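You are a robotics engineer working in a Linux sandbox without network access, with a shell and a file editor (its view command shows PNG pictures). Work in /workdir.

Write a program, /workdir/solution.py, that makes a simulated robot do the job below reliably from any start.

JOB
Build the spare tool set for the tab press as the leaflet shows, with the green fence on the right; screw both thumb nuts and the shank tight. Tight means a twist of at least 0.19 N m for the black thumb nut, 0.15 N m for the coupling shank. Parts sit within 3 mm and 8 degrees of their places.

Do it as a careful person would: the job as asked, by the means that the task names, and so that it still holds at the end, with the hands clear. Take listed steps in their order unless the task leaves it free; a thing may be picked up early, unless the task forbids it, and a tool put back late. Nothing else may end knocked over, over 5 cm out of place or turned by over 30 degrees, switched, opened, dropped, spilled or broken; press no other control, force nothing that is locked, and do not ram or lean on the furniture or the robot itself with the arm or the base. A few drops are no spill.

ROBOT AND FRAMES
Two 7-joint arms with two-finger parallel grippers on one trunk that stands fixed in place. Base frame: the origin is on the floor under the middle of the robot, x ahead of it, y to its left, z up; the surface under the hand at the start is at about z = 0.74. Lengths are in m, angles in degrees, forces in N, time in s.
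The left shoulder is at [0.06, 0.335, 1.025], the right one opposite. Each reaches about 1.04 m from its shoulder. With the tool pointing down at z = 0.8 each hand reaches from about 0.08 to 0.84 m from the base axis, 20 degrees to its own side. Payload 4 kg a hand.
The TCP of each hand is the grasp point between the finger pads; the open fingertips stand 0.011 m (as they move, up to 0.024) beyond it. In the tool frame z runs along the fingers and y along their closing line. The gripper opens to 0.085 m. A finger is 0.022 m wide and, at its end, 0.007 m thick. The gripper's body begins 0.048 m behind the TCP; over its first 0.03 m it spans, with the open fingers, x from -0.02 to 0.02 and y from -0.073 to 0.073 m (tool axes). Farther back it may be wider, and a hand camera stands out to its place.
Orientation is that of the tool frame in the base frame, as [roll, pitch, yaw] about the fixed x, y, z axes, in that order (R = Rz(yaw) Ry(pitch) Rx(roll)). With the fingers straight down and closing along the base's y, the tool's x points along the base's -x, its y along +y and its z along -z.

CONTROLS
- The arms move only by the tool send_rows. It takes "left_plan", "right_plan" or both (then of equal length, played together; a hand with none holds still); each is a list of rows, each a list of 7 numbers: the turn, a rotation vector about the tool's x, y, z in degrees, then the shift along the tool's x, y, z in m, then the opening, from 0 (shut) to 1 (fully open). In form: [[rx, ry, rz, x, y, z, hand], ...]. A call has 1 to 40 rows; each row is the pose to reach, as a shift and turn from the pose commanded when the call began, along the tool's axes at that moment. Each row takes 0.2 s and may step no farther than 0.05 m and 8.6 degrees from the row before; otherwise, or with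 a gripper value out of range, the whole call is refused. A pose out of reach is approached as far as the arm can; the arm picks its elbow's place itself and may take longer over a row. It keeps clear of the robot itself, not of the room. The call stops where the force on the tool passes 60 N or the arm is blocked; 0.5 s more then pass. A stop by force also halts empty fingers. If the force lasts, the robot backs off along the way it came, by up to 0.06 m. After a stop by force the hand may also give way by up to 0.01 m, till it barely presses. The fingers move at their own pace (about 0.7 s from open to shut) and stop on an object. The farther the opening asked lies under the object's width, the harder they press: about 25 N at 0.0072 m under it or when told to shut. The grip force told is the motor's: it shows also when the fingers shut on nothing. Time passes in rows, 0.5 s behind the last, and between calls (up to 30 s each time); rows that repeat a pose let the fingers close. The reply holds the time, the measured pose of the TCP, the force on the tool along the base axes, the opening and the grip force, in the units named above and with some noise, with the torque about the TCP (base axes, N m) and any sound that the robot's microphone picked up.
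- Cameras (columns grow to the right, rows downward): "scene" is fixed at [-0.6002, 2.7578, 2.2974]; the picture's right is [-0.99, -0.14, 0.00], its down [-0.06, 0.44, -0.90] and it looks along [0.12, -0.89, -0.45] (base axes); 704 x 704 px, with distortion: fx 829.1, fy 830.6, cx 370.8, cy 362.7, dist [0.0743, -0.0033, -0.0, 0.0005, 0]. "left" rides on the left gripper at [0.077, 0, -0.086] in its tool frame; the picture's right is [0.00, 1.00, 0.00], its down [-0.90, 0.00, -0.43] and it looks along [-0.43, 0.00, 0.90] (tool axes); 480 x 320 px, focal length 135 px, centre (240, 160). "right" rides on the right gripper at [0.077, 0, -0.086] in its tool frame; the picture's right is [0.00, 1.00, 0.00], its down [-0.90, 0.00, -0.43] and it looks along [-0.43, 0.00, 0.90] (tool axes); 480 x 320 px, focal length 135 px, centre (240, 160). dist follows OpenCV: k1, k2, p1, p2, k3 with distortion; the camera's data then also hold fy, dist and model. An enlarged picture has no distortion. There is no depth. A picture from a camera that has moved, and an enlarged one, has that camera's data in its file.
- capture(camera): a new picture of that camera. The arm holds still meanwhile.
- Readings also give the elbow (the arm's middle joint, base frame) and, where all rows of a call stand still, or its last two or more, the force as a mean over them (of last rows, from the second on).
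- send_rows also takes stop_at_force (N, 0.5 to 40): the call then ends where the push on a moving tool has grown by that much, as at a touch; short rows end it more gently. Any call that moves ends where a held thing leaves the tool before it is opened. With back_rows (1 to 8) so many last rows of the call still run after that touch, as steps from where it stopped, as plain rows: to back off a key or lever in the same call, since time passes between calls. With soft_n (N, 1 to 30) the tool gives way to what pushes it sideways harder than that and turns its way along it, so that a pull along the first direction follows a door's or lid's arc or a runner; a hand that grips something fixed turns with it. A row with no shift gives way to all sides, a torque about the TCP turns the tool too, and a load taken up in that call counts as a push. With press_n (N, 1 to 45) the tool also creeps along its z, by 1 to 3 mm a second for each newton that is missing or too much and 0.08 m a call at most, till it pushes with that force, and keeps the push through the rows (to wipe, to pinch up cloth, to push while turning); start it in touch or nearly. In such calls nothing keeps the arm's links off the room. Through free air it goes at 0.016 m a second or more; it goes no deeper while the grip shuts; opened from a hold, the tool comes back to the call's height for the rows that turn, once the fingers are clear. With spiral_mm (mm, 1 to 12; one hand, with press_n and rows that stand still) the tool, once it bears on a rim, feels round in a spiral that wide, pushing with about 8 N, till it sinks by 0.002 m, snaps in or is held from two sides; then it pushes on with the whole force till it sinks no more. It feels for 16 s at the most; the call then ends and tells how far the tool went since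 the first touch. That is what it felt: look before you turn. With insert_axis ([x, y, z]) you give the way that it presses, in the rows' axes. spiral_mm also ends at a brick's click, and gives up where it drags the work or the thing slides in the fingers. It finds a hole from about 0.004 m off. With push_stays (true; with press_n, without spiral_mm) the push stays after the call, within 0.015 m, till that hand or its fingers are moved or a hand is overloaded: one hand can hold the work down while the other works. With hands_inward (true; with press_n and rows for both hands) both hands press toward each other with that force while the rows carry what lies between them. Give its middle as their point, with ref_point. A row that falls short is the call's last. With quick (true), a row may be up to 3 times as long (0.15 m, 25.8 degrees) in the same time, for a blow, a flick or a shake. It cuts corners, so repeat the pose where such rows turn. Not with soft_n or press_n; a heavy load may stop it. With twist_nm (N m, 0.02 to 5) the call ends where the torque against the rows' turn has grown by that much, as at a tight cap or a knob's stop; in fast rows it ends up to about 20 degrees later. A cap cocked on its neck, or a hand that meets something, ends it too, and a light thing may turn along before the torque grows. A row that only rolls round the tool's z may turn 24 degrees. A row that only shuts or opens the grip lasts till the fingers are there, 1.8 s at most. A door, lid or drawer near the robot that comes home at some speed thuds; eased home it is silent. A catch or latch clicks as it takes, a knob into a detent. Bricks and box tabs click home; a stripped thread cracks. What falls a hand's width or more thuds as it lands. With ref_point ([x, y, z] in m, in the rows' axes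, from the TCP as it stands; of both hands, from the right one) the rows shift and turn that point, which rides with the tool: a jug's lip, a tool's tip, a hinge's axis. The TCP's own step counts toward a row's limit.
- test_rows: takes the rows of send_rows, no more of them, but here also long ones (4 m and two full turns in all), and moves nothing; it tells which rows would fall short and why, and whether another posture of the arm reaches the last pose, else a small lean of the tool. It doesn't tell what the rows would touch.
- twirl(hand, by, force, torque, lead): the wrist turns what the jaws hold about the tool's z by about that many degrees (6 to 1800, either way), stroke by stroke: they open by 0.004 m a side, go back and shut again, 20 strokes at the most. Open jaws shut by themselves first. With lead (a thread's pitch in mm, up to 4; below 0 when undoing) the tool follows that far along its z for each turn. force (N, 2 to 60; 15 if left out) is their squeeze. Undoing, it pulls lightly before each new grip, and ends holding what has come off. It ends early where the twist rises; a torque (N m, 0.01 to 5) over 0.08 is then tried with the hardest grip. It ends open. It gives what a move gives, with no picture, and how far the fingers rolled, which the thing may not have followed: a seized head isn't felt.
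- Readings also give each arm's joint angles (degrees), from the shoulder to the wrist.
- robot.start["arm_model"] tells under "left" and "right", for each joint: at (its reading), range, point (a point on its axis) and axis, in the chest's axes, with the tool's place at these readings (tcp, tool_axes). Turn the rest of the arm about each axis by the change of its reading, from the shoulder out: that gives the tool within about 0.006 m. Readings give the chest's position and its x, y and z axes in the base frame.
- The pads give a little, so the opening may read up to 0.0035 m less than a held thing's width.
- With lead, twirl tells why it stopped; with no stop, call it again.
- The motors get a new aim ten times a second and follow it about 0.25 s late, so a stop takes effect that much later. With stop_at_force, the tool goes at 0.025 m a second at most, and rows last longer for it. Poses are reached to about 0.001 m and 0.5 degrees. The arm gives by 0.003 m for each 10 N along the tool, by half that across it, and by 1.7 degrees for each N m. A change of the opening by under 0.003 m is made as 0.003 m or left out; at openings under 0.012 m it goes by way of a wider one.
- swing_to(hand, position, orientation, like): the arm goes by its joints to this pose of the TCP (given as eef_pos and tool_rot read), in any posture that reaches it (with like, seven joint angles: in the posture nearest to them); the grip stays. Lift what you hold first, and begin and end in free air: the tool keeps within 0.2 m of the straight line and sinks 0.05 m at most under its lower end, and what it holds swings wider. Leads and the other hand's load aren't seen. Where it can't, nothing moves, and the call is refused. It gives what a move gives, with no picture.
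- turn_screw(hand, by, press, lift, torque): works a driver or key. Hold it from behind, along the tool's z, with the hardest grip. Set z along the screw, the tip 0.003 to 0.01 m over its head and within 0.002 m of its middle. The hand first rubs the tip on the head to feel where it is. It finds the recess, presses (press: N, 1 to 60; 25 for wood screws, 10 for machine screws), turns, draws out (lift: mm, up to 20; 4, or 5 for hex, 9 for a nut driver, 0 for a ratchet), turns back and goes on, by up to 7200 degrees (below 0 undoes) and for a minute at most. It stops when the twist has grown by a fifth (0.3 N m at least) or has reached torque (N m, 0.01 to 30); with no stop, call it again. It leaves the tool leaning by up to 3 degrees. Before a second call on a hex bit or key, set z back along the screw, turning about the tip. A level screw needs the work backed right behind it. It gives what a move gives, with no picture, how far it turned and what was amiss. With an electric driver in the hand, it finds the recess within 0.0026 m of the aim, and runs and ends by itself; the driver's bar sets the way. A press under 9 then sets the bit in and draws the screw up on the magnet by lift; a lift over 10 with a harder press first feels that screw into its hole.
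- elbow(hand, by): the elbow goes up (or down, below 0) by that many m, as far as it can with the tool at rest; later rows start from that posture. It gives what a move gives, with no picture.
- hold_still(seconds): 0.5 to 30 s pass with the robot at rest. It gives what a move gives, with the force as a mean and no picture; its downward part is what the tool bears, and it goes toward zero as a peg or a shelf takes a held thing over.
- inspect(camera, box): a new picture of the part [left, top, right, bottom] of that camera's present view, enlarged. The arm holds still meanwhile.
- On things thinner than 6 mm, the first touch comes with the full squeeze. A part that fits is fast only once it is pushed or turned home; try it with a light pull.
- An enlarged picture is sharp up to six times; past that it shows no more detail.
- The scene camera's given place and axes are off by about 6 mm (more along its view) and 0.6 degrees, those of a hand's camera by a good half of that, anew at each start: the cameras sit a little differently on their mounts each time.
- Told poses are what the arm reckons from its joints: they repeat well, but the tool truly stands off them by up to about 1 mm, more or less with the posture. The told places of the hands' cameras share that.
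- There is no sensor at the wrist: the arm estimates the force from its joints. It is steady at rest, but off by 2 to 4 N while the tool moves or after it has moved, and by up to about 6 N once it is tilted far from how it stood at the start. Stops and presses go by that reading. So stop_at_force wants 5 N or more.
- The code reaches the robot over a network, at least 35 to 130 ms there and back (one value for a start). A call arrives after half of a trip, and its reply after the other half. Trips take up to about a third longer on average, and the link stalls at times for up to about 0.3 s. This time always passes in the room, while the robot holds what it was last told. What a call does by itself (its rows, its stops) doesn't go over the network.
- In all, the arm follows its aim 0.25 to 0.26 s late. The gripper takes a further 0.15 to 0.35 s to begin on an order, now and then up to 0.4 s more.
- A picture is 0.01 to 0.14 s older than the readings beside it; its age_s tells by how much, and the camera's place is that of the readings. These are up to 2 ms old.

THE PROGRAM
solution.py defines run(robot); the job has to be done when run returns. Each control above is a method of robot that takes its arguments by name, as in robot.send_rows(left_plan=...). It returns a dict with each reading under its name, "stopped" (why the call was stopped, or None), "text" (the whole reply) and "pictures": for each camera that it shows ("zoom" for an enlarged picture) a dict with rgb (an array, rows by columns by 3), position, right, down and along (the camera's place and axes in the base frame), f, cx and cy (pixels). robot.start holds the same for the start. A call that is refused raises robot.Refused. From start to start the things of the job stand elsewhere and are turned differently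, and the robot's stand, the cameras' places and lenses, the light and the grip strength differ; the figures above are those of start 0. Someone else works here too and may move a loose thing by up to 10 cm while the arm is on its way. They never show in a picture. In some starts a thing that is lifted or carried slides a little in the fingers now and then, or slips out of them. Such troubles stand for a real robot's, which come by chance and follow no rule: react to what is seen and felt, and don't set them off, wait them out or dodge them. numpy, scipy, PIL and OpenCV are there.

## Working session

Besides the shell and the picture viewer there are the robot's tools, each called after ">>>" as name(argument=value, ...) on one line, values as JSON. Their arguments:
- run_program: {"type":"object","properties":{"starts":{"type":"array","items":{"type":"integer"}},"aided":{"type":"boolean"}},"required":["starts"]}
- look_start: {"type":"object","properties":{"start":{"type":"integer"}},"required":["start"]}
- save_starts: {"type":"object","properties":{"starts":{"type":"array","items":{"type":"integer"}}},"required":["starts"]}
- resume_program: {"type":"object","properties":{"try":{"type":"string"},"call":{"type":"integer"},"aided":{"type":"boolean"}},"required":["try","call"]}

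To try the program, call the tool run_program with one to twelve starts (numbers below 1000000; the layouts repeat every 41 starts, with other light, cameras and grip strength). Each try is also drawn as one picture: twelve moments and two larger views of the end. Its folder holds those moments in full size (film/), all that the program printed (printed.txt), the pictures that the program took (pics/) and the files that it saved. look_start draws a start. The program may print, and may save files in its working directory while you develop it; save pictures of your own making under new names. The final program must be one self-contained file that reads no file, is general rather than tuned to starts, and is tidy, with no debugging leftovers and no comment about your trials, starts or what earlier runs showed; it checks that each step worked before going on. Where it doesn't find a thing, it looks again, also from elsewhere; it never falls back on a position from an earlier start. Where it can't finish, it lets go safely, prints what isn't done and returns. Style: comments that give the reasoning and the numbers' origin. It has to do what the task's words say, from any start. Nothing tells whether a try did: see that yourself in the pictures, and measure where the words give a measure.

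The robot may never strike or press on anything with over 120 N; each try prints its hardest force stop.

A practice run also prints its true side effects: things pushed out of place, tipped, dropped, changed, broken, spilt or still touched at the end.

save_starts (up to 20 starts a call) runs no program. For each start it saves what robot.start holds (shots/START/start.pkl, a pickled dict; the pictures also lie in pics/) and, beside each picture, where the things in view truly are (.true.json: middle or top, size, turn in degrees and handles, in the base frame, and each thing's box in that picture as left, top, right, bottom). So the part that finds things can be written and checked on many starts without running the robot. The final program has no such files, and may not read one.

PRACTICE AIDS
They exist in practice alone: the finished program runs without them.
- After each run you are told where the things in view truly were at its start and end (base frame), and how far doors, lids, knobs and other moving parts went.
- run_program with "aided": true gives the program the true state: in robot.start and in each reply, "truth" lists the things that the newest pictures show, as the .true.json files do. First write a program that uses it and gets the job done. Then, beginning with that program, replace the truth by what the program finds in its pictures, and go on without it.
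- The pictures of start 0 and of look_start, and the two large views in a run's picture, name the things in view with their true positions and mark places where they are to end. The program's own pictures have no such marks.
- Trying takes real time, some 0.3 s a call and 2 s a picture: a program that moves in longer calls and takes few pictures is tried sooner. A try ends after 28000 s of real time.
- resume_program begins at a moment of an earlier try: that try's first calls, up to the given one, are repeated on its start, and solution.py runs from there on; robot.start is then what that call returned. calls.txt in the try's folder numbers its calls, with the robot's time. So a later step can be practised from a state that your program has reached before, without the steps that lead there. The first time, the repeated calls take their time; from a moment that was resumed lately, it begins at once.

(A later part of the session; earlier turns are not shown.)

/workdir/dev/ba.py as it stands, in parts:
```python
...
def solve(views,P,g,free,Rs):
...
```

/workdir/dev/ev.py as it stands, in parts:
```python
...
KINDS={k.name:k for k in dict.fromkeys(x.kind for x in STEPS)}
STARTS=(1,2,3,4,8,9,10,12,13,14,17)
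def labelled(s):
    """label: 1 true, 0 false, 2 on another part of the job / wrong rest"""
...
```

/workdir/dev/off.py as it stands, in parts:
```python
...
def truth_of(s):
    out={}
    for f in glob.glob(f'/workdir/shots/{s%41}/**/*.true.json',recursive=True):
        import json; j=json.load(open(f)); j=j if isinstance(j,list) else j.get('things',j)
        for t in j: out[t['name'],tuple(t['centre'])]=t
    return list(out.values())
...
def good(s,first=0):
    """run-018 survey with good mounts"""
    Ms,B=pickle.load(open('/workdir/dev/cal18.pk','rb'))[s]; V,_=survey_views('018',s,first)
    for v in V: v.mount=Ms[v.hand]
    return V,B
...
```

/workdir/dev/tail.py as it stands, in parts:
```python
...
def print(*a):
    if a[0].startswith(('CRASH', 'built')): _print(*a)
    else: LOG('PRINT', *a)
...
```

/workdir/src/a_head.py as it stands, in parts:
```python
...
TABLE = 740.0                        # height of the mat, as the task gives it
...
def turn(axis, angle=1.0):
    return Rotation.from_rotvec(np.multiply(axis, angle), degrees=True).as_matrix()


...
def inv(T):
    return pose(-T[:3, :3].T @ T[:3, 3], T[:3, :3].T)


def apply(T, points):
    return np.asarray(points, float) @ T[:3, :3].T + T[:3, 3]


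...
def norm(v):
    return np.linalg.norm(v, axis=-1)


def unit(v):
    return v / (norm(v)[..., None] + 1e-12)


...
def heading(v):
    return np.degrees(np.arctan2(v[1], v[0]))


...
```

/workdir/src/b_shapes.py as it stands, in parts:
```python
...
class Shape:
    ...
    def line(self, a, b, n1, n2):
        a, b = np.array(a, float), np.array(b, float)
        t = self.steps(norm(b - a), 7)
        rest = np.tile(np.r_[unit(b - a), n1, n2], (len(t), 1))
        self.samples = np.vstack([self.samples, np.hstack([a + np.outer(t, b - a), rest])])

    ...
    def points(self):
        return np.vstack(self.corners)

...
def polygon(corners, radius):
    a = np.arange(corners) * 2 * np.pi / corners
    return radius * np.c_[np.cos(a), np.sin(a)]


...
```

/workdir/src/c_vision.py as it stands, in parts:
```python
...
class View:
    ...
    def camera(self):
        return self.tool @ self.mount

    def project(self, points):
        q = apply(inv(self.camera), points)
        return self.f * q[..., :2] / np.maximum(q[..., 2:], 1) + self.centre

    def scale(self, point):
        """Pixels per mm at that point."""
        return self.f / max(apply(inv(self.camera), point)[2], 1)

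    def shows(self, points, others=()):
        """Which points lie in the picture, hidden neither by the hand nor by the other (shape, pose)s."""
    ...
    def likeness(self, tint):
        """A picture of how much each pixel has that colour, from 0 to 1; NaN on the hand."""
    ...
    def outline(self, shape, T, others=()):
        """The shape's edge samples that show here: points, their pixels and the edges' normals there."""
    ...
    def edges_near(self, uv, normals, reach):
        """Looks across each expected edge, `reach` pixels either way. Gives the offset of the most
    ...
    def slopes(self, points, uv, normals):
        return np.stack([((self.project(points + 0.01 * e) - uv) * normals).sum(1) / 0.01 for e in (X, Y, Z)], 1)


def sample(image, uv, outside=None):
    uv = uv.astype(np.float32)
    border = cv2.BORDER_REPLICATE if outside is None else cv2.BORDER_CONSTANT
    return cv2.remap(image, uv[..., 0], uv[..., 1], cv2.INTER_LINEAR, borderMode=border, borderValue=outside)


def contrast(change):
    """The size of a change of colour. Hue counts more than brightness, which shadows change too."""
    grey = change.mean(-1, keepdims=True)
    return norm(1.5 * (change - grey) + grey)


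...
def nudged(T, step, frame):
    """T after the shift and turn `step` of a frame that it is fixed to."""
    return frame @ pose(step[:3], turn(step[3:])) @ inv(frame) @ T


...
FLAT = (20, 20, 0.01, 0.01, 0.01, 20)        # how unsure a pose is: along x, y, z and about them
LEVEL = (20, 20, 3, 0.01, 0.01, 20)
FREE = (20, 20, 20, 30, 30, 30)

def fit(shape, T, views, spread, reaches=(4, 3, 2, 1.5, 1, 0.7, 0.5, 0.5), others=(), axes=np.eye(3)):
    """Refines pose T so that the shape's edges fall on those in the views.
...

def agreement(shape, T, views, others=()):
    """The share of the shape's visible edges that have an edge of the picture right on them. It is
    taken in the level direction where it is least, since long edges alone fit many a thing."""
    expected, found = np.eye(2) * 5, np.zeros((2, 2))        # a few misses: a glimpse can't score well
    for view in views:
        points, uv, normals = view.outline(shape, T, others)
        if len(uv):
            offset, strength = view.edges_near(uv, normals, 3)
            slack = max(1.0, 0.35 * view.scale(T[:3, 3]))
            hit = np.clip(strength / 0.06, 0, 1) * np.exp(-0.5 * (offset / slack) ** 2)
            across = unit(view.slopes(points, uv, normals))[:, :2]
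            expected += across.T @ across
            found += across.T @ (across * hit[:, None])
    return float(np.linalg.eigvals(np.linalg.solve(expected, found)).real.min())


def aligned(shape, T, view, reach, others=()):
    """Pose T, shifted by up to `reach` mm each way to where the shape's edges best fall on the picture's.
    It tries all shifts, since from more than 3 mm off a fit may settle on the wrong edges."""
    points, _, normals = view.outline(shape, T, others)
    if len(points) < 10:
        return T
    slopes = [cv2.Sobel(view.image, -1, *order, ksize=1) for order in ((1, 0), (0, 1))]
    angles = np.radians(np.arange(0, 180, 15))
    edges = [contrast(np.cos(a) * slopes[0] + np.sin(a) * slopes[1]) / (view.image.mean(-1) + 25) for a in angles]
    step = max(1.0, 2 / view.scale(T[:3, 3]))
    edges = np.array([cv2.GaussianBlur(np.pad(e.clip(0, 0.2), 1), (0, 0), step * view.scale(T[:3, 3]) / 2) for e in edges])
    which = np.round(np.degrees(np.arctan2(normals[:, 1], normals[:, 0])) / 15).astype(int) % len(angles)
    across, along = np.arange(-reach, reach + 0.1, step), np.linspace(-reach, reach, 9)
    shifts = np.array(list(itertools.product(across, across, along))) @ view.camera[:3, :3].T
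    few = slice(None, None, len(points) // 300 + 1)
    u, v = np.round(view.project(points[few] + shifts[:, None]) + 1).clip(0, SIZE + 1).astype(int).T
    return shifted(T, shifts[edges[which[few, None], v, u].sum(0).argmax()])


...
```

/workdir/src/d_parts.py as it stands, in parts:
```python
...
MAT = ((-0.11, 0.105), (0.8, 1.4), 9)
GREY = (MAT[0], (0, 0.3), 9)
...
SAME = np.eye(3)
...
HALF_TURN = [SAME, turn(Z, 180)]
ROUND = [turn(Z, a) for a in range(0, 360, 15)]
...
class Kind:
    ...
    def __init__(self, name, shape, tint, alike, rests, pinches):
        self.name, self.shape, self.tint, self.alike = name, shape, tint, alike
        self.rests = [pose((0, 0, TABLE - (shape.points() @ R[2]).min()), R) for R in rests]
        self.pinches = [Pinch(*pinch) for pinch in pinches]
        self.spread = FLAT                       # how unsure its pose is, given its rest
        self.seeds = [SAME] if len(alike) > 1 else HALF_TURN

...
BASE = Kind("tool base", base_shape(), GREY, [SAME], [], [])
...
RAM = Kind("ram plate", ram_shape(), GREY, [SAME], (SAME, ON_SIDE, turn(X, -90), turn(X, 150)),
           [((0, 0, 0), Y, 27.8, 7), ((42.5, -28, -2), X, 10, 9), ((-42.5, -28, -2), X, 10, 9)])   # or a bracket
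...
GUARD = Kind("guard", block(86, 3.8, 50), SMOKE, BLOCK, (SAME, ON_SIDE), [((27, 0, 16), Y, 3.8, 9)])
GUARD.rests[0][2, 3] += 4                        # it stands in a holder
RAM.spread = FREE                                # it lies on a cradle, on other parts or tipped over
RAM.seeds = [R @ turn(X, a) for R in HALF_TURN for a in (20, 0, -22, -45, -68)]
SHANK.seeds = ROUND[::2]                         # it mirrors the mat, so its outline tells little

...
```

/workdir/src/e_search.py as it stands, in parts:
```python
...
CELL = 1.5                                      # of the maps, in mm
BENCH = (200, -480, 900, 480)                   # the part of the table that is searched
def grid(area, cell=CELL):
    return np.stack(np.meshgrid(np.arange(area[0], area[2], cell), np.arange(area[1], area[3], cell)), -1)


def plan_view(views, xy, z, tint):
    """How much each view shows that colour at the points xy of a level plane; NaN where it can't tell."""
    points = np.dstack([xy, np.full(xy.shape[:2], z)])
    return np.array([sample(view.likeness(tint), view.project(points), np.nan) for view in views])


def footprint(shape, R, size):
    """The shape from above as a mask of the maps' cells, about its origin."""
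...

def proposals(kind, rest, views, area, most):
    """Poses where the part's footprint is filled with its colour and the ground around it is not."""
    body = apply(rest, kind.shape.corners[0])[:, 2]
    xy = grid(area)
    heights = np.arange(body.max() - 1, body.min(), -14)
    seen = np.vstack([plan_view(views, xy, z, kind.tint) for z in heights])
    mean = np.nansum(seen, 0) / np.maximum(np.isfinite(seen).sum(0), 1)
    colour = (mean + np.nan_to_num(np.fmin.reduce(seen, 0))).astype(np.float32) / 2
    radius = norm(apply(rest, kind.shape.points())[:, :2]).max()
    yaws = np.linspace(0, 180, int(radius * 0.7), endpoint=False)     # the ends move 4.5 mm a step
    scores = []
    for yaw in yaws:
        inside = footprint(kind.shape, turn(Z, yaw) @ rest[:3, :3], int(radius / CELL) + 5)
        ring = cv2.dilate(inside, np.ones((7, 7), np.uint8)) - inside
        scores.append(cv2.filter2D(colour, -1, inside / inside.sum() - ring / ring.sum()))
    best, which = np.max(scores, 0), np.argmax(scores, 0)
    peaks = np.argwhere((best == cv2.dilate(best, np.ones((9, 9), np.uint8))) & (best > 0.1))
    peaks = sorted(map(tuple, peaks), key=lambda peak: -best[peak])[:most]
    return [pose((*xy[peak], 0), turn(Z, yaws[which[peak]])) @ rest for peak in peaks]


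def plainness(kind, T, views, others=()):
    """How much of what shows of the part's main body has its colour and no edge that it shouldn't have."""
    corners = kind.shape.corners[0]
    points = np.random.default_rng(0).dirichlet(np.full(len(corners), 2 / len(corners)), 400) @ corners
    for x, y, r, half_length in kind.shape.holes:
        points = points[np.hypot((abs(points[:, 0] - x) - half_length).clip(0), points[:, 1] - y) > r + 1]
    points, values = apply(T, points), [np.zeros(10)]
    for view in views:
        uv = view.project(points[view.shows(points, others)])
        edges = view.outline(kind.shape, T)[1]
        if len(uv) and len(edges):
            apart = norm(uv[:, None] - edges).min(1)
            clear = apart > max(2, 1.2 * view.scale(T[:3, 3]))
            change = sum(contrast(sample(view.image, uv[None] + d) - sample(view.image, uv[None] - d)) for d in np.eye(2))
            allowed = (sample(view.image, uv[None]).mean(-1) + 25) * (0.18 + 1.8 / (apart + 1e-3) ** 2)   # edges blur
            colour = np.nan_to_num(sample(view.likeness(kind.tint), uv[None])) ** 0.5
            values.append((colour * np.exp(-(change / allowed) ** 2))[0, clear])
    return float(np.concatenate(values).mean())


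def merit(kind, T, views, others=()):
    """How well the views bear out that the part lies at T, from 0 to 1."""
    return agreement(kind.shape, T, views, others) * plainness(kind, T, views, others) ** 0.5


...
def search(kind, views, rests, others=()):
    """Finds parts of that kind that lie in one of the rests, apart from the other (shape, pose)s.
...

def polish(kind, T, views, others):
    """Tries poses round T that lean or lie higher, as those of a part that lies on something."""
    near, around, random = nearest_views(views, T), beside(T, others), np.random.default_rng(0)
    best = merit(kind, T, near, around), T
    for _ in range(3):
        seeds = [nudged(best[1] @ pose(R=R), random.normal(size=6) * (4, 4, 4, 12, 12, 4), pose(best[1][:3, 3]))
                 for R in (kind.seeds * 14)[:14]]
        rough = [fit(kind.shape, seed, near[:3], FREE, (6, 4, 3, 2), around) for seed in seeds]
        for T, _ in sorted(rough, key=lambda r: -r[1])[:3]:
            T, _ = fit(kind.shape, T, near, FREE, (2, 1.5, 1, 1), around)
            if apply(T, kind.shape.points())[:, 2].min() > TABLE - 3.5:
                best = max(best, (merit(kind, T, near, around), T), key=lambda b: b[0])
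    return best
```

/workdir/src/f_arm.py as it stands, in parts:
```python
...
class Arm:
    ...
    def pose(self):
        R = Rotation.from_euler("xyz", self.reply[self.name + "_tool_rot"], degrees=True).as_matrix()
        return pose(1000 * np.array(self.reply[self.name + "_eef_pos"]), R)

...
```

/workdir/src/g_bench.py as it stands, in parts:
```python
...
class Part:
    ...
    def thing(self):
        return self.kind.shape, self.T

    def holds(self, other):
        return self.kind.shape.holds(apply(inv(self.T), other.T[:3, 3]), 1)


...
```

View /tmp/v.png

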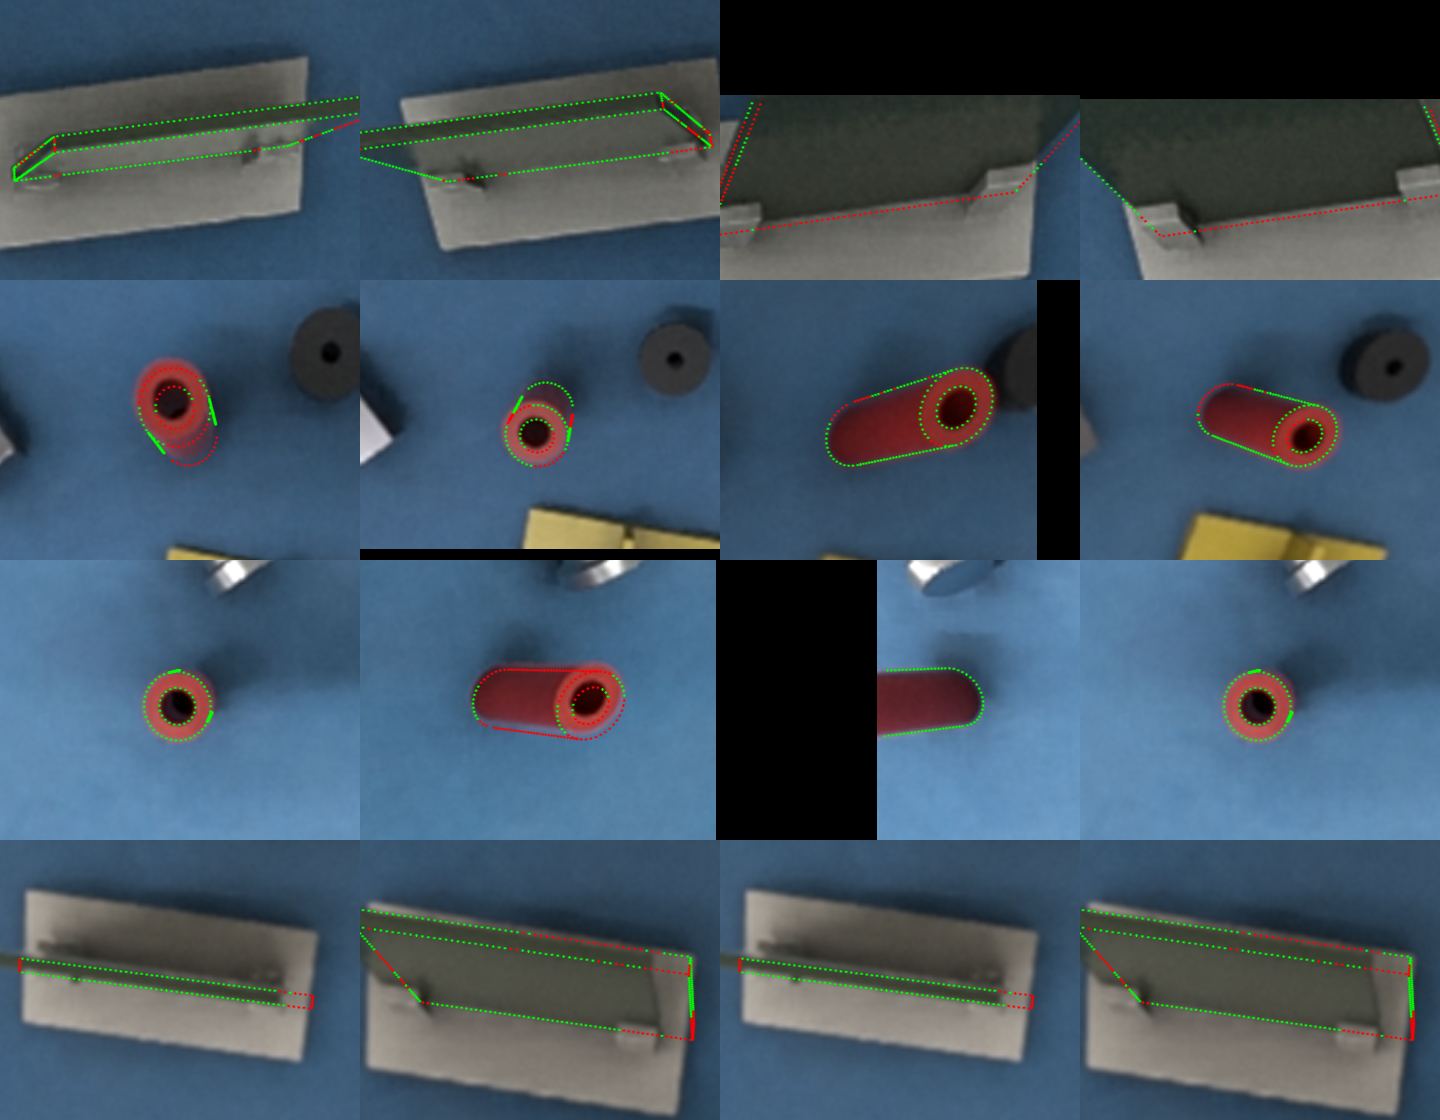

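```bash
cd /workdir; cat > dev/prop.py <<'E'
src=open('/workdir/dev/ev.py').read().split("if __name__")[0]; exec(src)
def proposals2(kind, rest, views, area, most, top=False, soft=1, lam=0, bare=None, wmin=0.5):
    body = apply(rest, kind.shape.corners[0])[:, 2]
    xy = grid(area)
    heights = np.arange(body.max() - 1, body.min(), -14)[:1 if top else None]
    seen = np.vstack([plan_view(views, xy, z, kind.tint) for z in heights])**soft
    mean = np.nansum(seen, 0) / np.maximum(np.isfinite(seen).sum(0), 1)
    colour = ((1-wmin)*mean + wmin*np.nan_to_num(np.fmin.reduce(seen, 0))).astype(np.float32)
    radius = norm(apply(rest, kind.shape.points())[:, :2]).max()
    yaws = np.linspace(0, 180, int(radius * 0.7), endpoint=False)     # the ends move 4.5 mm a step
    scores = []
    for yaw in yaws:
        inside = footprint(kind.shape, turn(Z, yaw) @ rest[:3, :3], int(radius / CELL) + 7)
        ring = cv2.dilate(inside, np.ones((7, 7), np.uint8)) - inside
        sc=cv2.filter2D(colour, -1, inside / inside.sum() - ring / ring.sum())
        if lam:
            wide=cv2.dilate(inside, np.ones((11, 11), np.uint8)) - cv2.dilate(inside, np.ones((5, 5), np.uint8))
            sc=sc*(1-lam+lam*cv2.filter2D(bare,-1,wide/wide.sum()))
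        scores.append(sc)
    best, which = np.max(scores, 0), np.argmax(scores, 0)
    peaks = np.argwhere((best == cv2.dilate(best, np.ones((9, 9), np.uint8))) & (best > 0.03))
    peaks = sorted(map(tuple, peaks), key=lambda peak: -best[peak])[:most]
    return [pose((*xy[peak], 0), turn(Z, yaws[which[peak]])) @ rest for peak in peaks]
VAR=eval(sys.argv[1]); KS=eval(sys.argv[2])
res=collections.defaultdict(list)
for s in STARTS:
    V,B=good(s); L,tr=labelled(s); bare=(plan_view(V,grid(BENCH),TABLE+2,MAT)>0.3).any(0).astype(np.float32)
    for k in KS:
        for i,var in enumerate(VAR):
            P=proposals2(k,k.rests[0],V,BENCH,40,bare=bare,**var)
            for a,p in tr:
                if a is k: res[k.name,i].append(next((j for j,T in enumerate(P) if norm(T[:2,3]-p[:2])<(12 if k in(RAM,GUARD) else 5)),99))
for key,v in res.items(): print(key,VAR[key[1]],sorted(v)[-8:])
E
export OMP_NUM_THREADS=1; (python3 dev/prop.py "[{},dict(top=1),dict(top=1,soft=.5),dict(soft=.5),dict(soft=.5,wmin=.8),dict(top=1,soft=.5,wmin=.8)]" "[GUARD,RAM]" > /tmp/p1 & python3 dev/prop.py "[{},dict(soft=.5),dict(lam=.7),dict(soft=.5,lam=.7),dict(soft=.3,lam=.7),dict(top=1,soft=.5,lam=.7)]" "[ANVIL,SHANK,RISER,NUT,STOP]" >/tmp/p2; wait); cat /tmp/p1 /tmp/p2
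```

```text
('guard', 0) {} [0, 0, 0, 0, 2, 3, 5, 20]
('guard', 1) {'top': 1} [0, 0, 0, 0, 0, 0, 1, 2]
('guard', 2) {'top': 1, 'soft': 0.5} [0, 0, 1, 3, 4, 4, 5, 17]
('guard', 3) {'soft': 0.5} [0, 0, 1, 2, 6, 8, 14, 32]
('guard', 4) {'soft': 0.5, 'wmin': 0.8} [0, 0, 0, 2, 5, 6, 23, 30]
('guard', 5) {'top': 1, 'soft': 0.5, 'wmin': 0.8} [0, 1, 1, 1, 2, 4, 4, 12]
('ram plate', 0) {} [0, 0, 0, 0, 0, 0, 2, 2]
('ram plate', 1) {'top': 1} [0, 0, 0, 0, 0, 0, 2, 2]
('ram plate', 2) {'top': 1, 'soft': 0.5} [0, 0, 0, 0, 0, 0, 0, 1]
('ram plate', 3) {'soft': 0.5} [0, 0, 0, 0, 0, 0, 0, 1]
('ram plate', 4) {'soft': 0.5, 'wmin': 0.8} [0, 0, 0, 0, 0, 0, 0, 1]
('ram plate', 5) {'top': 1, 'soft': 0.5, 'wmin': 0.8} [0, 0, 0, 0, 0, 0, 0, 1]
('anvil', 0) {} [4, 6, 7, 7, 8, 8, 12, 20]
('anvil', 1) {'soft': 0.5} [5, 5, 7, 7, 7, 8, 12, 15]
('anvil', 2) {'lam': 0.7} [3, 4, 6, 6, 6, 7, 10, 10]
('anvil', 3) {'soft': 0.5, 'lam': 0.7} [3, 4, 6, 6, 6, 7, 9, 10]
('anvil', 4) {'soft': 0.3, 'lam': 0.7} [2, 3, 5, 5, 6, 7, 8, 8]
('anvil', 5) {'top': 1, 'soft': 0.5, 'lam': 0.7} [1, 1, 1, 1, 1, 1, 1, 1]
('shank', 0) {} [3, 4, 5, 5, 5, 6, 8, 11]
('shank', 1) {'soft': 0.5} [2, 2, 2, 4, 4, 5, 6, 6]
('shank', 2) {'lam': 0.7} [2, 2, 2, 4, 4, 5, 6, 6]
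('shank', 3) {'soft': 0.5, 'lam': 0.7} [2, 2, 2, 2, 3, 4, 4, 6]
('shank', 4) {'soft': 0.3, 'lam': 0.7} [2, 2, 2, 2, 2, 3, 4, 6]
('shank', 5) {'top': 1, 'soft': 0.5, 'lam': 0.7} [1, 1, 1, 2, 2, 2, 2, 2]
('riser bar', 0) {} [1, 1, 1, 1, 1, 1, 1, 1]
('riser bar', 1) {'soft': 0.5} [1, 1, 1, 1, 1, 1, 1, 1]
('riser bar', 2) {'lam': 0.7} [1, 1, 1, 1, 1, 1, 1, 1]
('riser bar', 3) {'soft': 0.5, 'lam': 0.7} [1, 1, 1, 1, 1, 1, 1, 1]
('riser bar', 4) {'soft': 0.3, 'lam': 0.7} [1, 1, 1, 1, 1, 1, 1, 1]
('riser bar', 5) {'top': 1, 'soft': 0.5, 'lam': 0.7} [1, 1, 1, 1, 1, 1, 1, 1]
('thumb nut', 0) {} [1, 1, 1, 1, 1, 1, 1, 1]
('thumb nut', 1) {'soft': 0.5} [1, 1, 1, 1, 1, 1, 1, 1]
('thumb nut', 2) {'lam': 0.7} [1, 1, 1, 1, 1, 1, 1, 1]
('thumb nut', 3) {'soft': 0.5, 'lam': 0.7} [1, 1, 1, 1, 1, 1, 1, 1]
('thumb nut', 4) {'soft': 0.3, 'lam': 0.7} [1, 1, 1, 1, 1, 1, 1, 1]
('thumb nut', 5) {'top': 1, 'soft': 0.5, 'lam': 0.7} [1, 1, 1, 1, 1, 1, 1, 1]
('end stop', 0) {} [0, 0, 0, 0, 0, 0, 0, 0]
('end stop', 1) {'soft': 0.5} [0, 0, 0, 0, 0, 0, 0, 0]
('end stop', 2) {'lam': 0.7} [0, 0, 0, 0, 0, 0, 0, 0]
('end stop', 3) {'soft': 0.5, 'lam': 0.7} [0, 0, 0, 0, 0, 0, 0, 0]
('end stop', 4) {'soft': 0.3, 'lam': 0.7} [0, 0, 0, 0, 0, 0, 0, 0]
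('end stop', 5) {'top': 1, 'soft': 0.5, 'lam': 0.7} [0, 0, 0, 0, 0, 0, 0, 0]
```

```bash
cd /workdir; python3 - <<'E'
import glob,re
for f in sorted(glob.glob('/workdir/runs/01[2-8]_start*/log.txt')):
    L=open(f).read().split('\n'); plan=''
    for i,l in enumerate(L):
        if l.startswith('plan'): plan=l
        if 'STOP' in l and 'left the tool' in l:
            m=re.search(r'=== (\d+) (.*?) c[\d.]+ aside=(\d) from (\[.*?\]).* to (\[.*?\])',plan)
            name=m.group(2) if m else '?'
            nxt=next((x.strip() for x in L[i:i+90] if x.strip().startswith(name+' [')),'')
            print(f.split('/')[3],re.sub(' +',' ',' '.join(m.groups()) if m else ''),'| at',re.sub(' +',' ',re.search(r'[lr] \d+ (\{.*?\})? *p=\[.*?\]',l).group(0)),re.search(r'in row \d+',l).group(0),'->',re.sub(' +',' ',nxt))
E
```

```text
013_start12  | at l 14 p=[665.8 164.8 891.7] in row 5 -> 
018_start1 5 bed 0 [709. -46. 745.] [570. -45. 791.] | at r 8 p=[642.6 -45.4 890.2] in row 4 -> bed [688. -42. 745.] yaw 90 up 0 m 0.76
018_start1 5 bed 0 [688. -42. 745.] [570. -46. 792.] | at r 3 p=[692.8 -43. 773.7] in row 3 -> bed [673. -42. 745.] yaw 90 up 0 m 0.79
018_start12 2 anvil 0 [326. 43. 748.] [570. -66. 794.] | at r 19 p=[368.9 24.2 897.8] in row 5 -> anvil [259. 19. 748.] yaw 37 up 0 m 0.76
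018_start12 5 bed 0 [ 688. -133. 745.] [522. -44. 791.] | at r 5 {'stop_at_force': 25} p=[ 688.8 -133.3 788.2] in row 5 -> bed [ 689. -133. 745.] yaw 83 up 0 m 0.81
018_start12 5 bed 0 [ 688. -133. 745.] [522. -44. 791.] | at r 21 {'stop_at_force': 25} p=[ 688.8 -133.4 789.4] in row 1 -> bed [ 689. -133. 745.] yaw 83 up 0 m 0.81
018_start2 4 riser bar 0 [623. -10. 745.] [385. 154. 783.] | at l 20 p=[587.3 15.3 890.5] in row 5 -> riser bar [611. -6. 745.] yaw 73 up 0 m 0.68
018_start2 12 sleeve 0 [549. -7. 762.] [355. 25. 803.] | at r 12 p=[472.7 5.6 911.4] in row 6 -> sleeve [506. 57. 762.] yaw -0 up 0 m 0.58
018_start3 0 insulator 0 [356. 117. 750.] [561. 118. 794.] | at l 5 {'stop_at_force': 25} p=[355.9 116.8 802.8] in row 5 -> insulator [356. 118. 750.] yaw 121 up 0 m 0.69
```

```bash
cd /workdir; python3 - <<'E'
p='/workdir/src/c_vision.py'; s=open(p).read()
i=s.index('def agreement('); j=s.index('def aligned(')
s=s[:i]+'''def edge_hits(shape, T, views, others):
    """For each visible edge sample: the level direction in which it faces away from the shape's middle,
    and how surely an edge of the picture lies right on it."""
    facings, hits = [np.zeros((0, 2))], [np.zeros(0)]
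    for view in views:
        points, uv, normals = view.outline(shape, T, others)
        if len(uv):
            offset, strength = view.edges_near(uv, normals, 3)
            slack = max(1.0, 0.35 * view.scale(T[:3, 3]))
            hits.append(np.clip(strength / 0.06, 0, 1) * np.exp(-0.5 * (offset / slack) ** 2))
            outward = normals * np.sign(((uv - view.project(T[:3, 3])) * normals).sum(1, keepdims=True))
            facings.append(unit(view.slopes(points, uv, outward))[:, :2])
    return np.vstack(facings), np.concatenate(hits)


def agreement(shape, T, views, others=()):
    """The share of the shape's visible edges that have an edge of the picture right on them. It is
    taken in the level direction where it is least, since long edges alone fit many a thing."""
    facing, hit = edge_hits(shape, T, views, others)
    expected = facing.T @ facing + 5 * np.eye(2)             # a few misses: a glimpse can't score well
    return float(np.linalg.eigvals(np.linalg.solve(expected, facing.T @ (facing * hit[:, None]))).real.min())


'''+s[j:]
s=s.replace("LEVEL = (20, 20, 3, 0.01, 0.01, 20)\n","")
open(p,'w').write(s)

p='/workdir/src/e_search.py'; s=open(p).read()
i=s.index('def proposals('); j=s.index('def plainness(')
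s=s[:i]+'''def proposals(kind, rest, views, area):
    """Poses where the part's top is filled with its colour and stands out from what is around it."""
    xy = grid(area)
    top = apply(rest, kind.shape.corners[0])[:, 2].max() - 1
    seen = plan_view(views, xy, top, kind.tint) ** (0.5 if kind.tint is GREY else 1)     # steel mirrors other hues
    mean = np.nansum(seen, 0) / np.maximum(np.isfinite(seen).sum(0), 1)
    colour = (mean + np.nan_to_num(np.fmin.reduce(seen, 0))).astype(np.float32) / 2
    if area is BENCH:
        bare = (plan_view(views, xy, TABLE + 2, MAT) > 0.3).any(0).astype(np.float32)
    else:                                        # on the base, steel differs from steel by its shade alone
        shades = [sample(view.image, view.project(np.dstack([xy, np.full(xy.shape[:2], top)]))) for view in views]
    radius = norm(apply(rest, kind.shape.points())[:, :2]).max()
    yaws = np.linspace(0, 180, int(radius * 0.7), endpoint=False)     # the ends move 4.5 mm a step
    scores = []
    for yaw in yaws:
        inside = footprint(kind.shape, turn(Z, yaw) @ rest[:3, :3], int(radius / CELL) + 7)
        ring, wide = (cv2.dilate(inside, np.ones((n, n), np.uint8)) - inside for n in (7, 11))
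        inside, ring, wide = (mask / mask.sum() for mask in (inside, ring, wide))
        if area is BENCH:
            scores.append(cv2.filter2D(colour, -1, inside - ring) * (0.3 + 0.7 * cv2.filter2D(bare, -1, wide)))
        else:
            standing_out = np.mean([contrast(cv2.filter2D(shade, -1, inside - ring)) for shade in shades], 0)
            scores.append(standing_out / 100 * cv2.filter2D(colour, -1, inside) ** 2)
    best, which = np.max(scores, 0), np.argmax(scores, 0)
    peaks = np.argwhere((best == cv2.dilate(best, np.ones((9, 9), np.uint8))) & (best > 0.04))
    return [pose((*xy[peak], 0), turn(Z, yaws[which[peak]])) @ rest
            for peak in sorted(map(tuple, peaks), key=lambda peak: -best[peak])]


'''+s[j:]
i=s.index('def merit('); j=s.index('def polish(')
s=s[:i]+'''def bare_ground(shape, T, views, others):
    """The share of the ground round the shape that is mat, as far as no known thing hides it."""
    ground = apply(T, shape.samples[::3, :3] + 4 * np.sign(shape.samples[::3, :3])) * (1, 1, 0) + TABLE * Z
    seen = [np.ones(5)]
    for view in views:
        uv = view.project(ground[view.shows(ground, [*others, (shape, T)])])
        seen += [sample(view.likeness(MAT), uv[None])[0]] if len(uv) else []
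    return float(np.mean(~(np.concatenate(seen) < 0.25)))


def merit(kind, T, views, others=()):
    """How well the views bear out that the part lies at T, from 0 to 1. Its edges have to show on every
    side, and mat around them: a corner of some larger thing, or a picture on a leaflet, lacks that."""
    facing, hit = edge_hits(kind.shape, T, views, others)
    sides = (facing @ polygon(8, 1).T).clip(0) ** 4
    all_round = ((hit @ sides + 2 * hit.sum() / (len(hit) + 10)) / (sides.sum(0) + 3)).min()
    ground = 1 if kind in (RAM, GUARD) else bare_ground(kind.shape, T, views, others)    # those two have holders
    return float(all_round * plainness(kind, T, views, others) ** 0.5 * (1 + ground) / 2)


def nearest_views(views, T):
    """The nearest views that show the place; of one hand if there are enough, as the arms disagree a little."""
    views = sorted((view for view in views if view.shows(T[None, :3, 3])[0]),
                   key=lambda view: norm(view.camera[:3, 3] - T[:3, 3]))[:6]
    own = [view for view in views if view.mount is views[0].mount]
    return (own if len(own) > 1 else views)[:4]


def beside(T, things):
    return [thing for thing in things if norm(thing[1][:3, 3] - T[:3, 3]) < 160]


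def inside_any(things, T):
    return any(shape.holds(apply(inv(at), T[:3, 3]), 2) for shape, at in things)


def search(kind, views, rests, others=(), area=BENCH):
    """Finds parts of that kind that lie in one of the rests, apart from the other (shape, pose)s.
    Returns (merit, pose)s, best first."""
    found, spread = [], kind.spread if area is BENCH else FREE
    for rest in rests:
        for T in [T for T in proposals(kind, rest, views, area) if not inside_any(others, T)][:6]:
            near, around = nearest_views(views, T), beside(T, others)
            seeds = [pose(T[:3, 3], turn(Z, heading(T[:3, 0])) @ R @ rest[:3, :3]) for R in kind.seeds]
            rough = [fit(kind.shape, seed, near[:3], spread, (6, 4, 3, 2), around) for seed in seeds]
            T, _ = fit(kind.shape, max(rough, key=lambda r: r[1])[0], near, spread, (2, 1.5, 1, 1), around)
            found.append((merit(kind, T, near, around), T))
    return sorted(found, key=lambda f: -f[0])


'''+s[j:]
open(p,'w').write(s)
E
cat > dev/t23.py <<'E'
src=open('/workdir/dev/ev.py').read().split("if __name__")[0]; exec(src)
for s in map(int,sys.argv[1:]):
    V,B=good(s); L,tr=labelled(s); line=[]; fl=[]; t=time.time()
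    for k in KINDS.values():
        r=search(k,V,k.rests[:1],[(BASE.shape,B)]); ms=[]
        for a,p in tr:
            if a is k: 
                c=[(m,norm(T[:2,3]-p[:2])) for m,T in r if norm(T[:2,3]-p[:2])<15]; ms.append(f'{c[0][0]*100:.0f}'+(f'(d{c[0][1]:.0f})' if c[0][1]>3 and k is not RAM else '') if c else 'MISS')
        f=[m for m,T in r if all(norm(T[:2,3]-p[:2])>15 for a,p in tr if a is k)]
        line.append(k.name.split()[-1][:4]+' '+' '.join(ms)+f'/{max(f+[0])*100:.0f}')
    print(s,', '.join(line),f'{time.time()-t:.0f}s')
E
export OMP_NUM_THREADS=1 OPENBLAS_NUM_THREADS=1; (python3 dev/t23.py 1 2 3 4 8 9 & python3 dev/t23.py 10 12 13 14 17 & wait) 2>&1 | tail -14
```

```text
10 insu 69/9, anvi 61 68/28, bar 61 66/23, bed 57/11, stop 73/13, fenc 76/6, clam 62 68/7, nut 76 78/17, slee 62 62/5, plat 63/28, shan 49/30, guar 28(d15)/22 23s
12 insu 68/11, anvi 51 66/28, bar 63 60/26, bed 73/10, stop 74/7, fenc 73/0, clam 59 55/8, nut 76 81/20, slee 55 58/4, plat 60/17, shan 45/30, guar 17(d12)/15 24s
13 insu 64/10, anvi 57 62/21, bar 56 50/33, bed 30/7, stop 64/10, fenc 67/5, clam 60 49/9, nut 68 74/18, slee 52 54/4, plat 59/19, shan 47/30, guar 36(d11)/14 23s
14 insu 75/6, anvi 64 83/24, bar 60 59/23, bed 60/9, stop 67/16, fenc 63/8, clam 54 58/9, nut 79 80/15, slee 57 55/2, plat 57/25, shan 57/25, guar MISS/19 23s
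17 insu 66/10, anvi 73 55/18, bar 56 61/24, bed 45/10, stop 72/22, fenc 69/0, clam 75 69/9, nut 72 69/17, slee 49 49/5, plat 60/17, shan 53/28, guar 19(d13)/9 24s
1 insu 69/11, anvi 53 51/30, bar 63 68/23, bed 61/10, stop 70/22, fenc 70/10, clam 74 68/11, nut 78 81/17, slee 57 59/6, plat 60/24, shan 56/31, guar MISS/12 24s
2 insu 66/10, anvi 69 66/27, bar 62 61/20, bed 68/8, stop 75/12, fenc 75/9, clam 61 66/13, nut 76 78/27, slee 52 53/6, plat 62/27, shan 51/28, guar 26(d14)/18 23s
3 insu 70/4, anvi 71 73/24, bar 62 62/26, bed 70/7, stop 78/21, fenc 82/4, clam 18 56/10, nut 83 74/18, slee 51 61/3, plat 34/21, shan 63/29, guar MISS/15 24s
4 insu 68/10, anvi 67 67/30, bar 76 77/14, bed 35/16, stop 82/10, fenc 69/0, clam 70 64/4, nut 77 77/20, slee 55 57/6, plat 66/19, shan 52/34, guar 35(d5)/10 24s
8 insu 71/4, anvi 81 80/27, bar 70 64/18, bed 65/10, stop 88/16, fenc 73/7, clam 64 69/11, nut 83 81/19, slee 60 56/4, plat MISS/17, shan 58/23, guar MISS/2 22s
9 insu 60/10, anvi 71 65/28, bar 69 57/19, bed 66/10, stop 75/17, fenc 82/4, clam 67 67/7, nut 79 77/24, slee 58 55/3, plat 34/21, shan 49/26, guar MISS/14 22s
```

```bash
cd /workdir; cat > /tmp/a.py <<'E'
src=open('/workdir/dev/ev.py').read().split("if __name__")[0]; exec(src)
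for s in STARTS:
    V,B=good(s); t=[t for t in truth_of(s) if 'guard' in t['name']][0]; G=pose(np.array(t['centre'])*1000,turn(Z,t['yaw']))
    P=proposals(GUARD,GUARD.rests[0],V,BENCH); o=[]
    for j,T in enumerate(P):
        d=inv(G)@T
        if norm(d[:2,3])<30: o.append((j,d[:2,3].round().tolist(),round((heading(d[:3,0])+90)%180-90)))
    near=nearest_views(V,G); U,_=fit(GUARD.shape,G,near,FLAT,(2,1.5,1,1))
    print(s,len(P),o[:3],len(near),round(merit(GUARD,U,near),2),(inv(G)@U)[:2,3])
V,B=good(8); t=[t for t in truth_of(8) if 'ram' in t['name']][0]; print(t, [(T[:2,3],round(heading(T[:3,0]))) for T in proposals(RAM,RAM.rests[0],V,BENCH)[:8]])
E
python3 /tmp/a.py
```

```text
1 93 [(17, [-28.0, -2.0], 3), (18, [20.0, -2.0], -3), (19, [-17.0, -1.0], 3)] 4 0.48 [ 0.06 -1.08]
2 122 [(0, [16.0, -0.0], 1), (1, [-13.0, -1.0], 1), (59, [5.0, -21.0], -35)] 4 0.56 [-1.12 -0.26]
3 99 [(19, [-15.0, 2.0], -1), (20, [-5.0, 1.0], -1), (25, [-29.0, 2.0], -1)] 4 0.71 [0.34 0.95]
4 78 [(1, [6.0, -0.0], 3), (2, [27.0, 1.0], 3), (3, [20.0, 1.0], 3)] 2 0.54 [0.29 0.51]
8 98 [(20, [-6.0, -1.0], 0), (52, [-5.0, -15.0], -24), (53, [-12.0, -20.0], -36)] 3 0.68 [-0.25 -0.29]
9 121 [(2, [24.0, 0.0], -1), (6, [-11.0, 1.0], -1)] 4 0.6 [0.02 0.78]
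10 81 [(2, [-18.0, 0.0], -1), (3, [17.0, 0.0], -1)] 4 0.53 [-0.87  0.52]
12 161 [(4, [-18.0, 1.0], 2), (5, [12.0, 1.0], -4)] 3 0.43 [-1.04  0.91]
13 123 [(0, [24.0, 0.0], 2), (1, [12.0, 0.0], 2), (16, [-16.0, -1.0], 2)] 2 0.45 [ 1.07 -0.5 ]
14 158 [(27, [-28.0, 0.0], -4), (29, [-6.0, -0.0], -4), (31, [13.0, -2.0], -4)] 3 0.47 [ 0.3  -0.05]
17 144 [(0, [24.0, -0.0], -1), (1, [-17.0, 1.0], -1)] 4 0.55 [-0.96  0.42]
{'name': 'ram plate', 'centre': [0.803, 0.079, 0.765], 'size': [0.156, 0.039, 0.036], 'yaw': -91.0, 'tilt': 0, 'foot_top_z': [0.747, 0.783], 'box': [189, 210, 207, 224]} [(array([ 605., -411.]), 177), (array([ 588.5, -409.5]), 177), (array([813.5, 424.5]), 0), (array([686. , 424.5]), 0), (array([698. , 424.5]), 0), (array([707. , 424.5]), 0), (array([879.5, -93. ]), 0), (array([812.,  81.]), 88)]
```

```bash
cd /workdir; python3 - <<'E'
p='/workdir/src/e_search.py'; s=open(p).read()
s=s.replace("""        bare = (plan_view(views, xy, TABLE + 2, MAT) > 0.3).any(0).astype(np.float32)""","""        bare = ((plan_view(views, xy, TABLE + 2, MAT) > 0.3).any(0) | (kind in IN_HOLDERS)).astype(np.float32)""")
s=s.replace("1 if kind in (RAM, GUARD) else bare_ground(kind.shape, T, views, others)    # those two have holders","1 if kind in IN_HOLDERS else bare_ground(kind.shape, T, views, others)")
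open(p,'w').write(s)
p='/workdir/src/d_parts.py'; s=open(p).read()
s=s.replace("GUARD.rests[0][2, 3] += 4                        # it stands in a holder","IN_HOLDERS = (RAM, GUARD)\nGUARD.rests[0][2, 3] += 4                        # the holder's floor")
open(p,'w').write(s)
E
python3 /tmp/a.py | cut -c1-200
```

```text
1 345 [(2, [4.0, -1.0], 3), (4, [-11.0, -1.0], 3), (168, [19.0, -23.0], 45)] 4 0.48 [ 0.06 -1.08]
2 283 [(0, [-1.0, -1.0], 1)] 4 0.56 [-1.12 -0.26]
3 218 [(0, [-0.0, 1.0], -1), (1, [13.0, 1.0], -1), (165, [-19.0, 22.0], 47)] 4 0.71 [0.34 0.95]
4 254 [(0, [6.0, -0.0], 3), (85, [21.0, 17.0], -87), (222, [-14.0, 16.0], 57)] 2 0.54 [0.29 0.51]
8 230 [(0, [-1.0, -1.0], 0), (25, [-6.0, 10.0], 18)] 3 0.68 [-0.25 -0.29]
9 286 [(0, [-4.0, 0.0], -1)] 4 0.6 [0.02 0.78]
10 260 [(0, [-3.0, -0.0], -1)] 4 0.53 [-0.87  0.52]
12 304 [(0, [-1.0, 1.0], -4), (228, [-24.0, 17.0], 2)] 3 0.43 [-1.04  0.91]
13 220 [(0, [9.0, -0.0], 2)] 2 0.45 [ 1.07 -0.5 ]
14 269 [(1, [-1.0, -1.0], -4)] 3 0.47 [ 0.3  -0.05]
17 270 [(0, [-2.0, 0.0], -1), (1, [12.0, 0.0], -1)] 4 0.55 [-0.96  0.42]
{'name': 'ram plate', 'centre': [0.803, 0.079, 0.765], 'size': [0.156, 0.039, 0.036], 'yaw': -91.0, 'tilt': 0, 'foot_top_z': [0.747, 0.783], 'box': [189, 210, 207, 224]} [(array([813.5, 427.5]), 177),
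```

```bash
cd /workdir; python3 - <<'E'
p='/workdir/src/e_search.py'; s=open(p).read()
s=s.replace("seeds = [pose(T[:3, 3], turn(Z, heading(T[:3, 0])) @ R @ rest[:3, :3]) for R in kind.seeds]","seeds = [pose(T[:3, 3], turn(Z, heading(T[:3, 0]))) @ seed @ pose(R=rest[:3, :3]) for seed in kind.seeds]")
s=s.replace("""nudged(best[1] @ pose(R=R), random.normal(size=6) * (4, 4, 4, 12, 12, 4), pose(best[1][:3, 3]))
                 for R in (kind.seeds * 14)[:14]]""","""nudged(best[1] @ seed, random.normal(size=6) * (4, 4, 4, 12, 12, 4), pose(best[1][:3, 3]))
                 for seed in (kind.seeds * 14)[:14]]""")
open(p,'w').write(s)
p='/workdir/src/d_parts.py'; s=open(p).read()
s=s.replace("self.seeds = [SAME] if len(alike) > 1 else HALF_TURN","self.seeds = [pose(R=R) for R in HALF_TURN[:1 + (len(alike) == 1)]]      # changes to try on a rough pose")
s=s.replace("RAM.seeds = [R @ turn(X, a) for R in HALF_TURN for a in (20, 0, -22, -45, -68)]","RAM.seeds = [pose(R=R @ turn(X, a)) for R in HALF_TURN for a in (20, 0, -22, -45, -68)]")
s=s.replace("SHANK.seeds = ROUND[::2]                         # it mirrors the mat, so its outline tells little","SHANK.seeds = [pose(R=R) for R in ROUND[::2]]    # it mirrors the mat, so its outline tells little\nGUARD.seeds = [pose((x, 0, 0)) for x in (0, -7, 7)]          # from above, its ends are easily mistaken")
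open(p,'w').write(s)
E
export OMP_NUM_THREADS=1 OPENBLAS_NUM_THREADS=1; (python3 dev/t23.py 1 2 3 4 8 9 & python3 dev/t23.py 10 12 13 14 17 & wait) 2>&1 | sed 's/insu.*, bed/bed/; s/, stop.*plat/ plat/'
```

```text
10 bed 57/11 plat 63/21, shan 49/30, guar 56/24 23s
12 bed 73/10 plat 60/17, shan 45/30, guar 51/13 24s
13 bed 30/7 plat 59/19, shan 47/30, guar 56/16 24s
14 bed 60/9 plat 57/23, shan 57/25, guar 46/15 23s
17 bed 45/10 plat 60/17, shan 53/28, guar 54/14 23s
1 bed 61/10 plat 60/23, shan 56/31, guar 48/11 24s
2 bed 68/8 plat 62/27, shan 51/28, guar 57/20 23s
3 bed 70/7 plat 44/23, shan 63/29, guar 71/14 24s
4 bed 35/16 plat 66/22, shan 52/34, guar 54/8 23s
8 bed 65/10 plat 56/23, shan 58/23, guar 68/19 23s
9 bed 66/10 plat 33/21, shan 49/26, guar 61/17 23s
```

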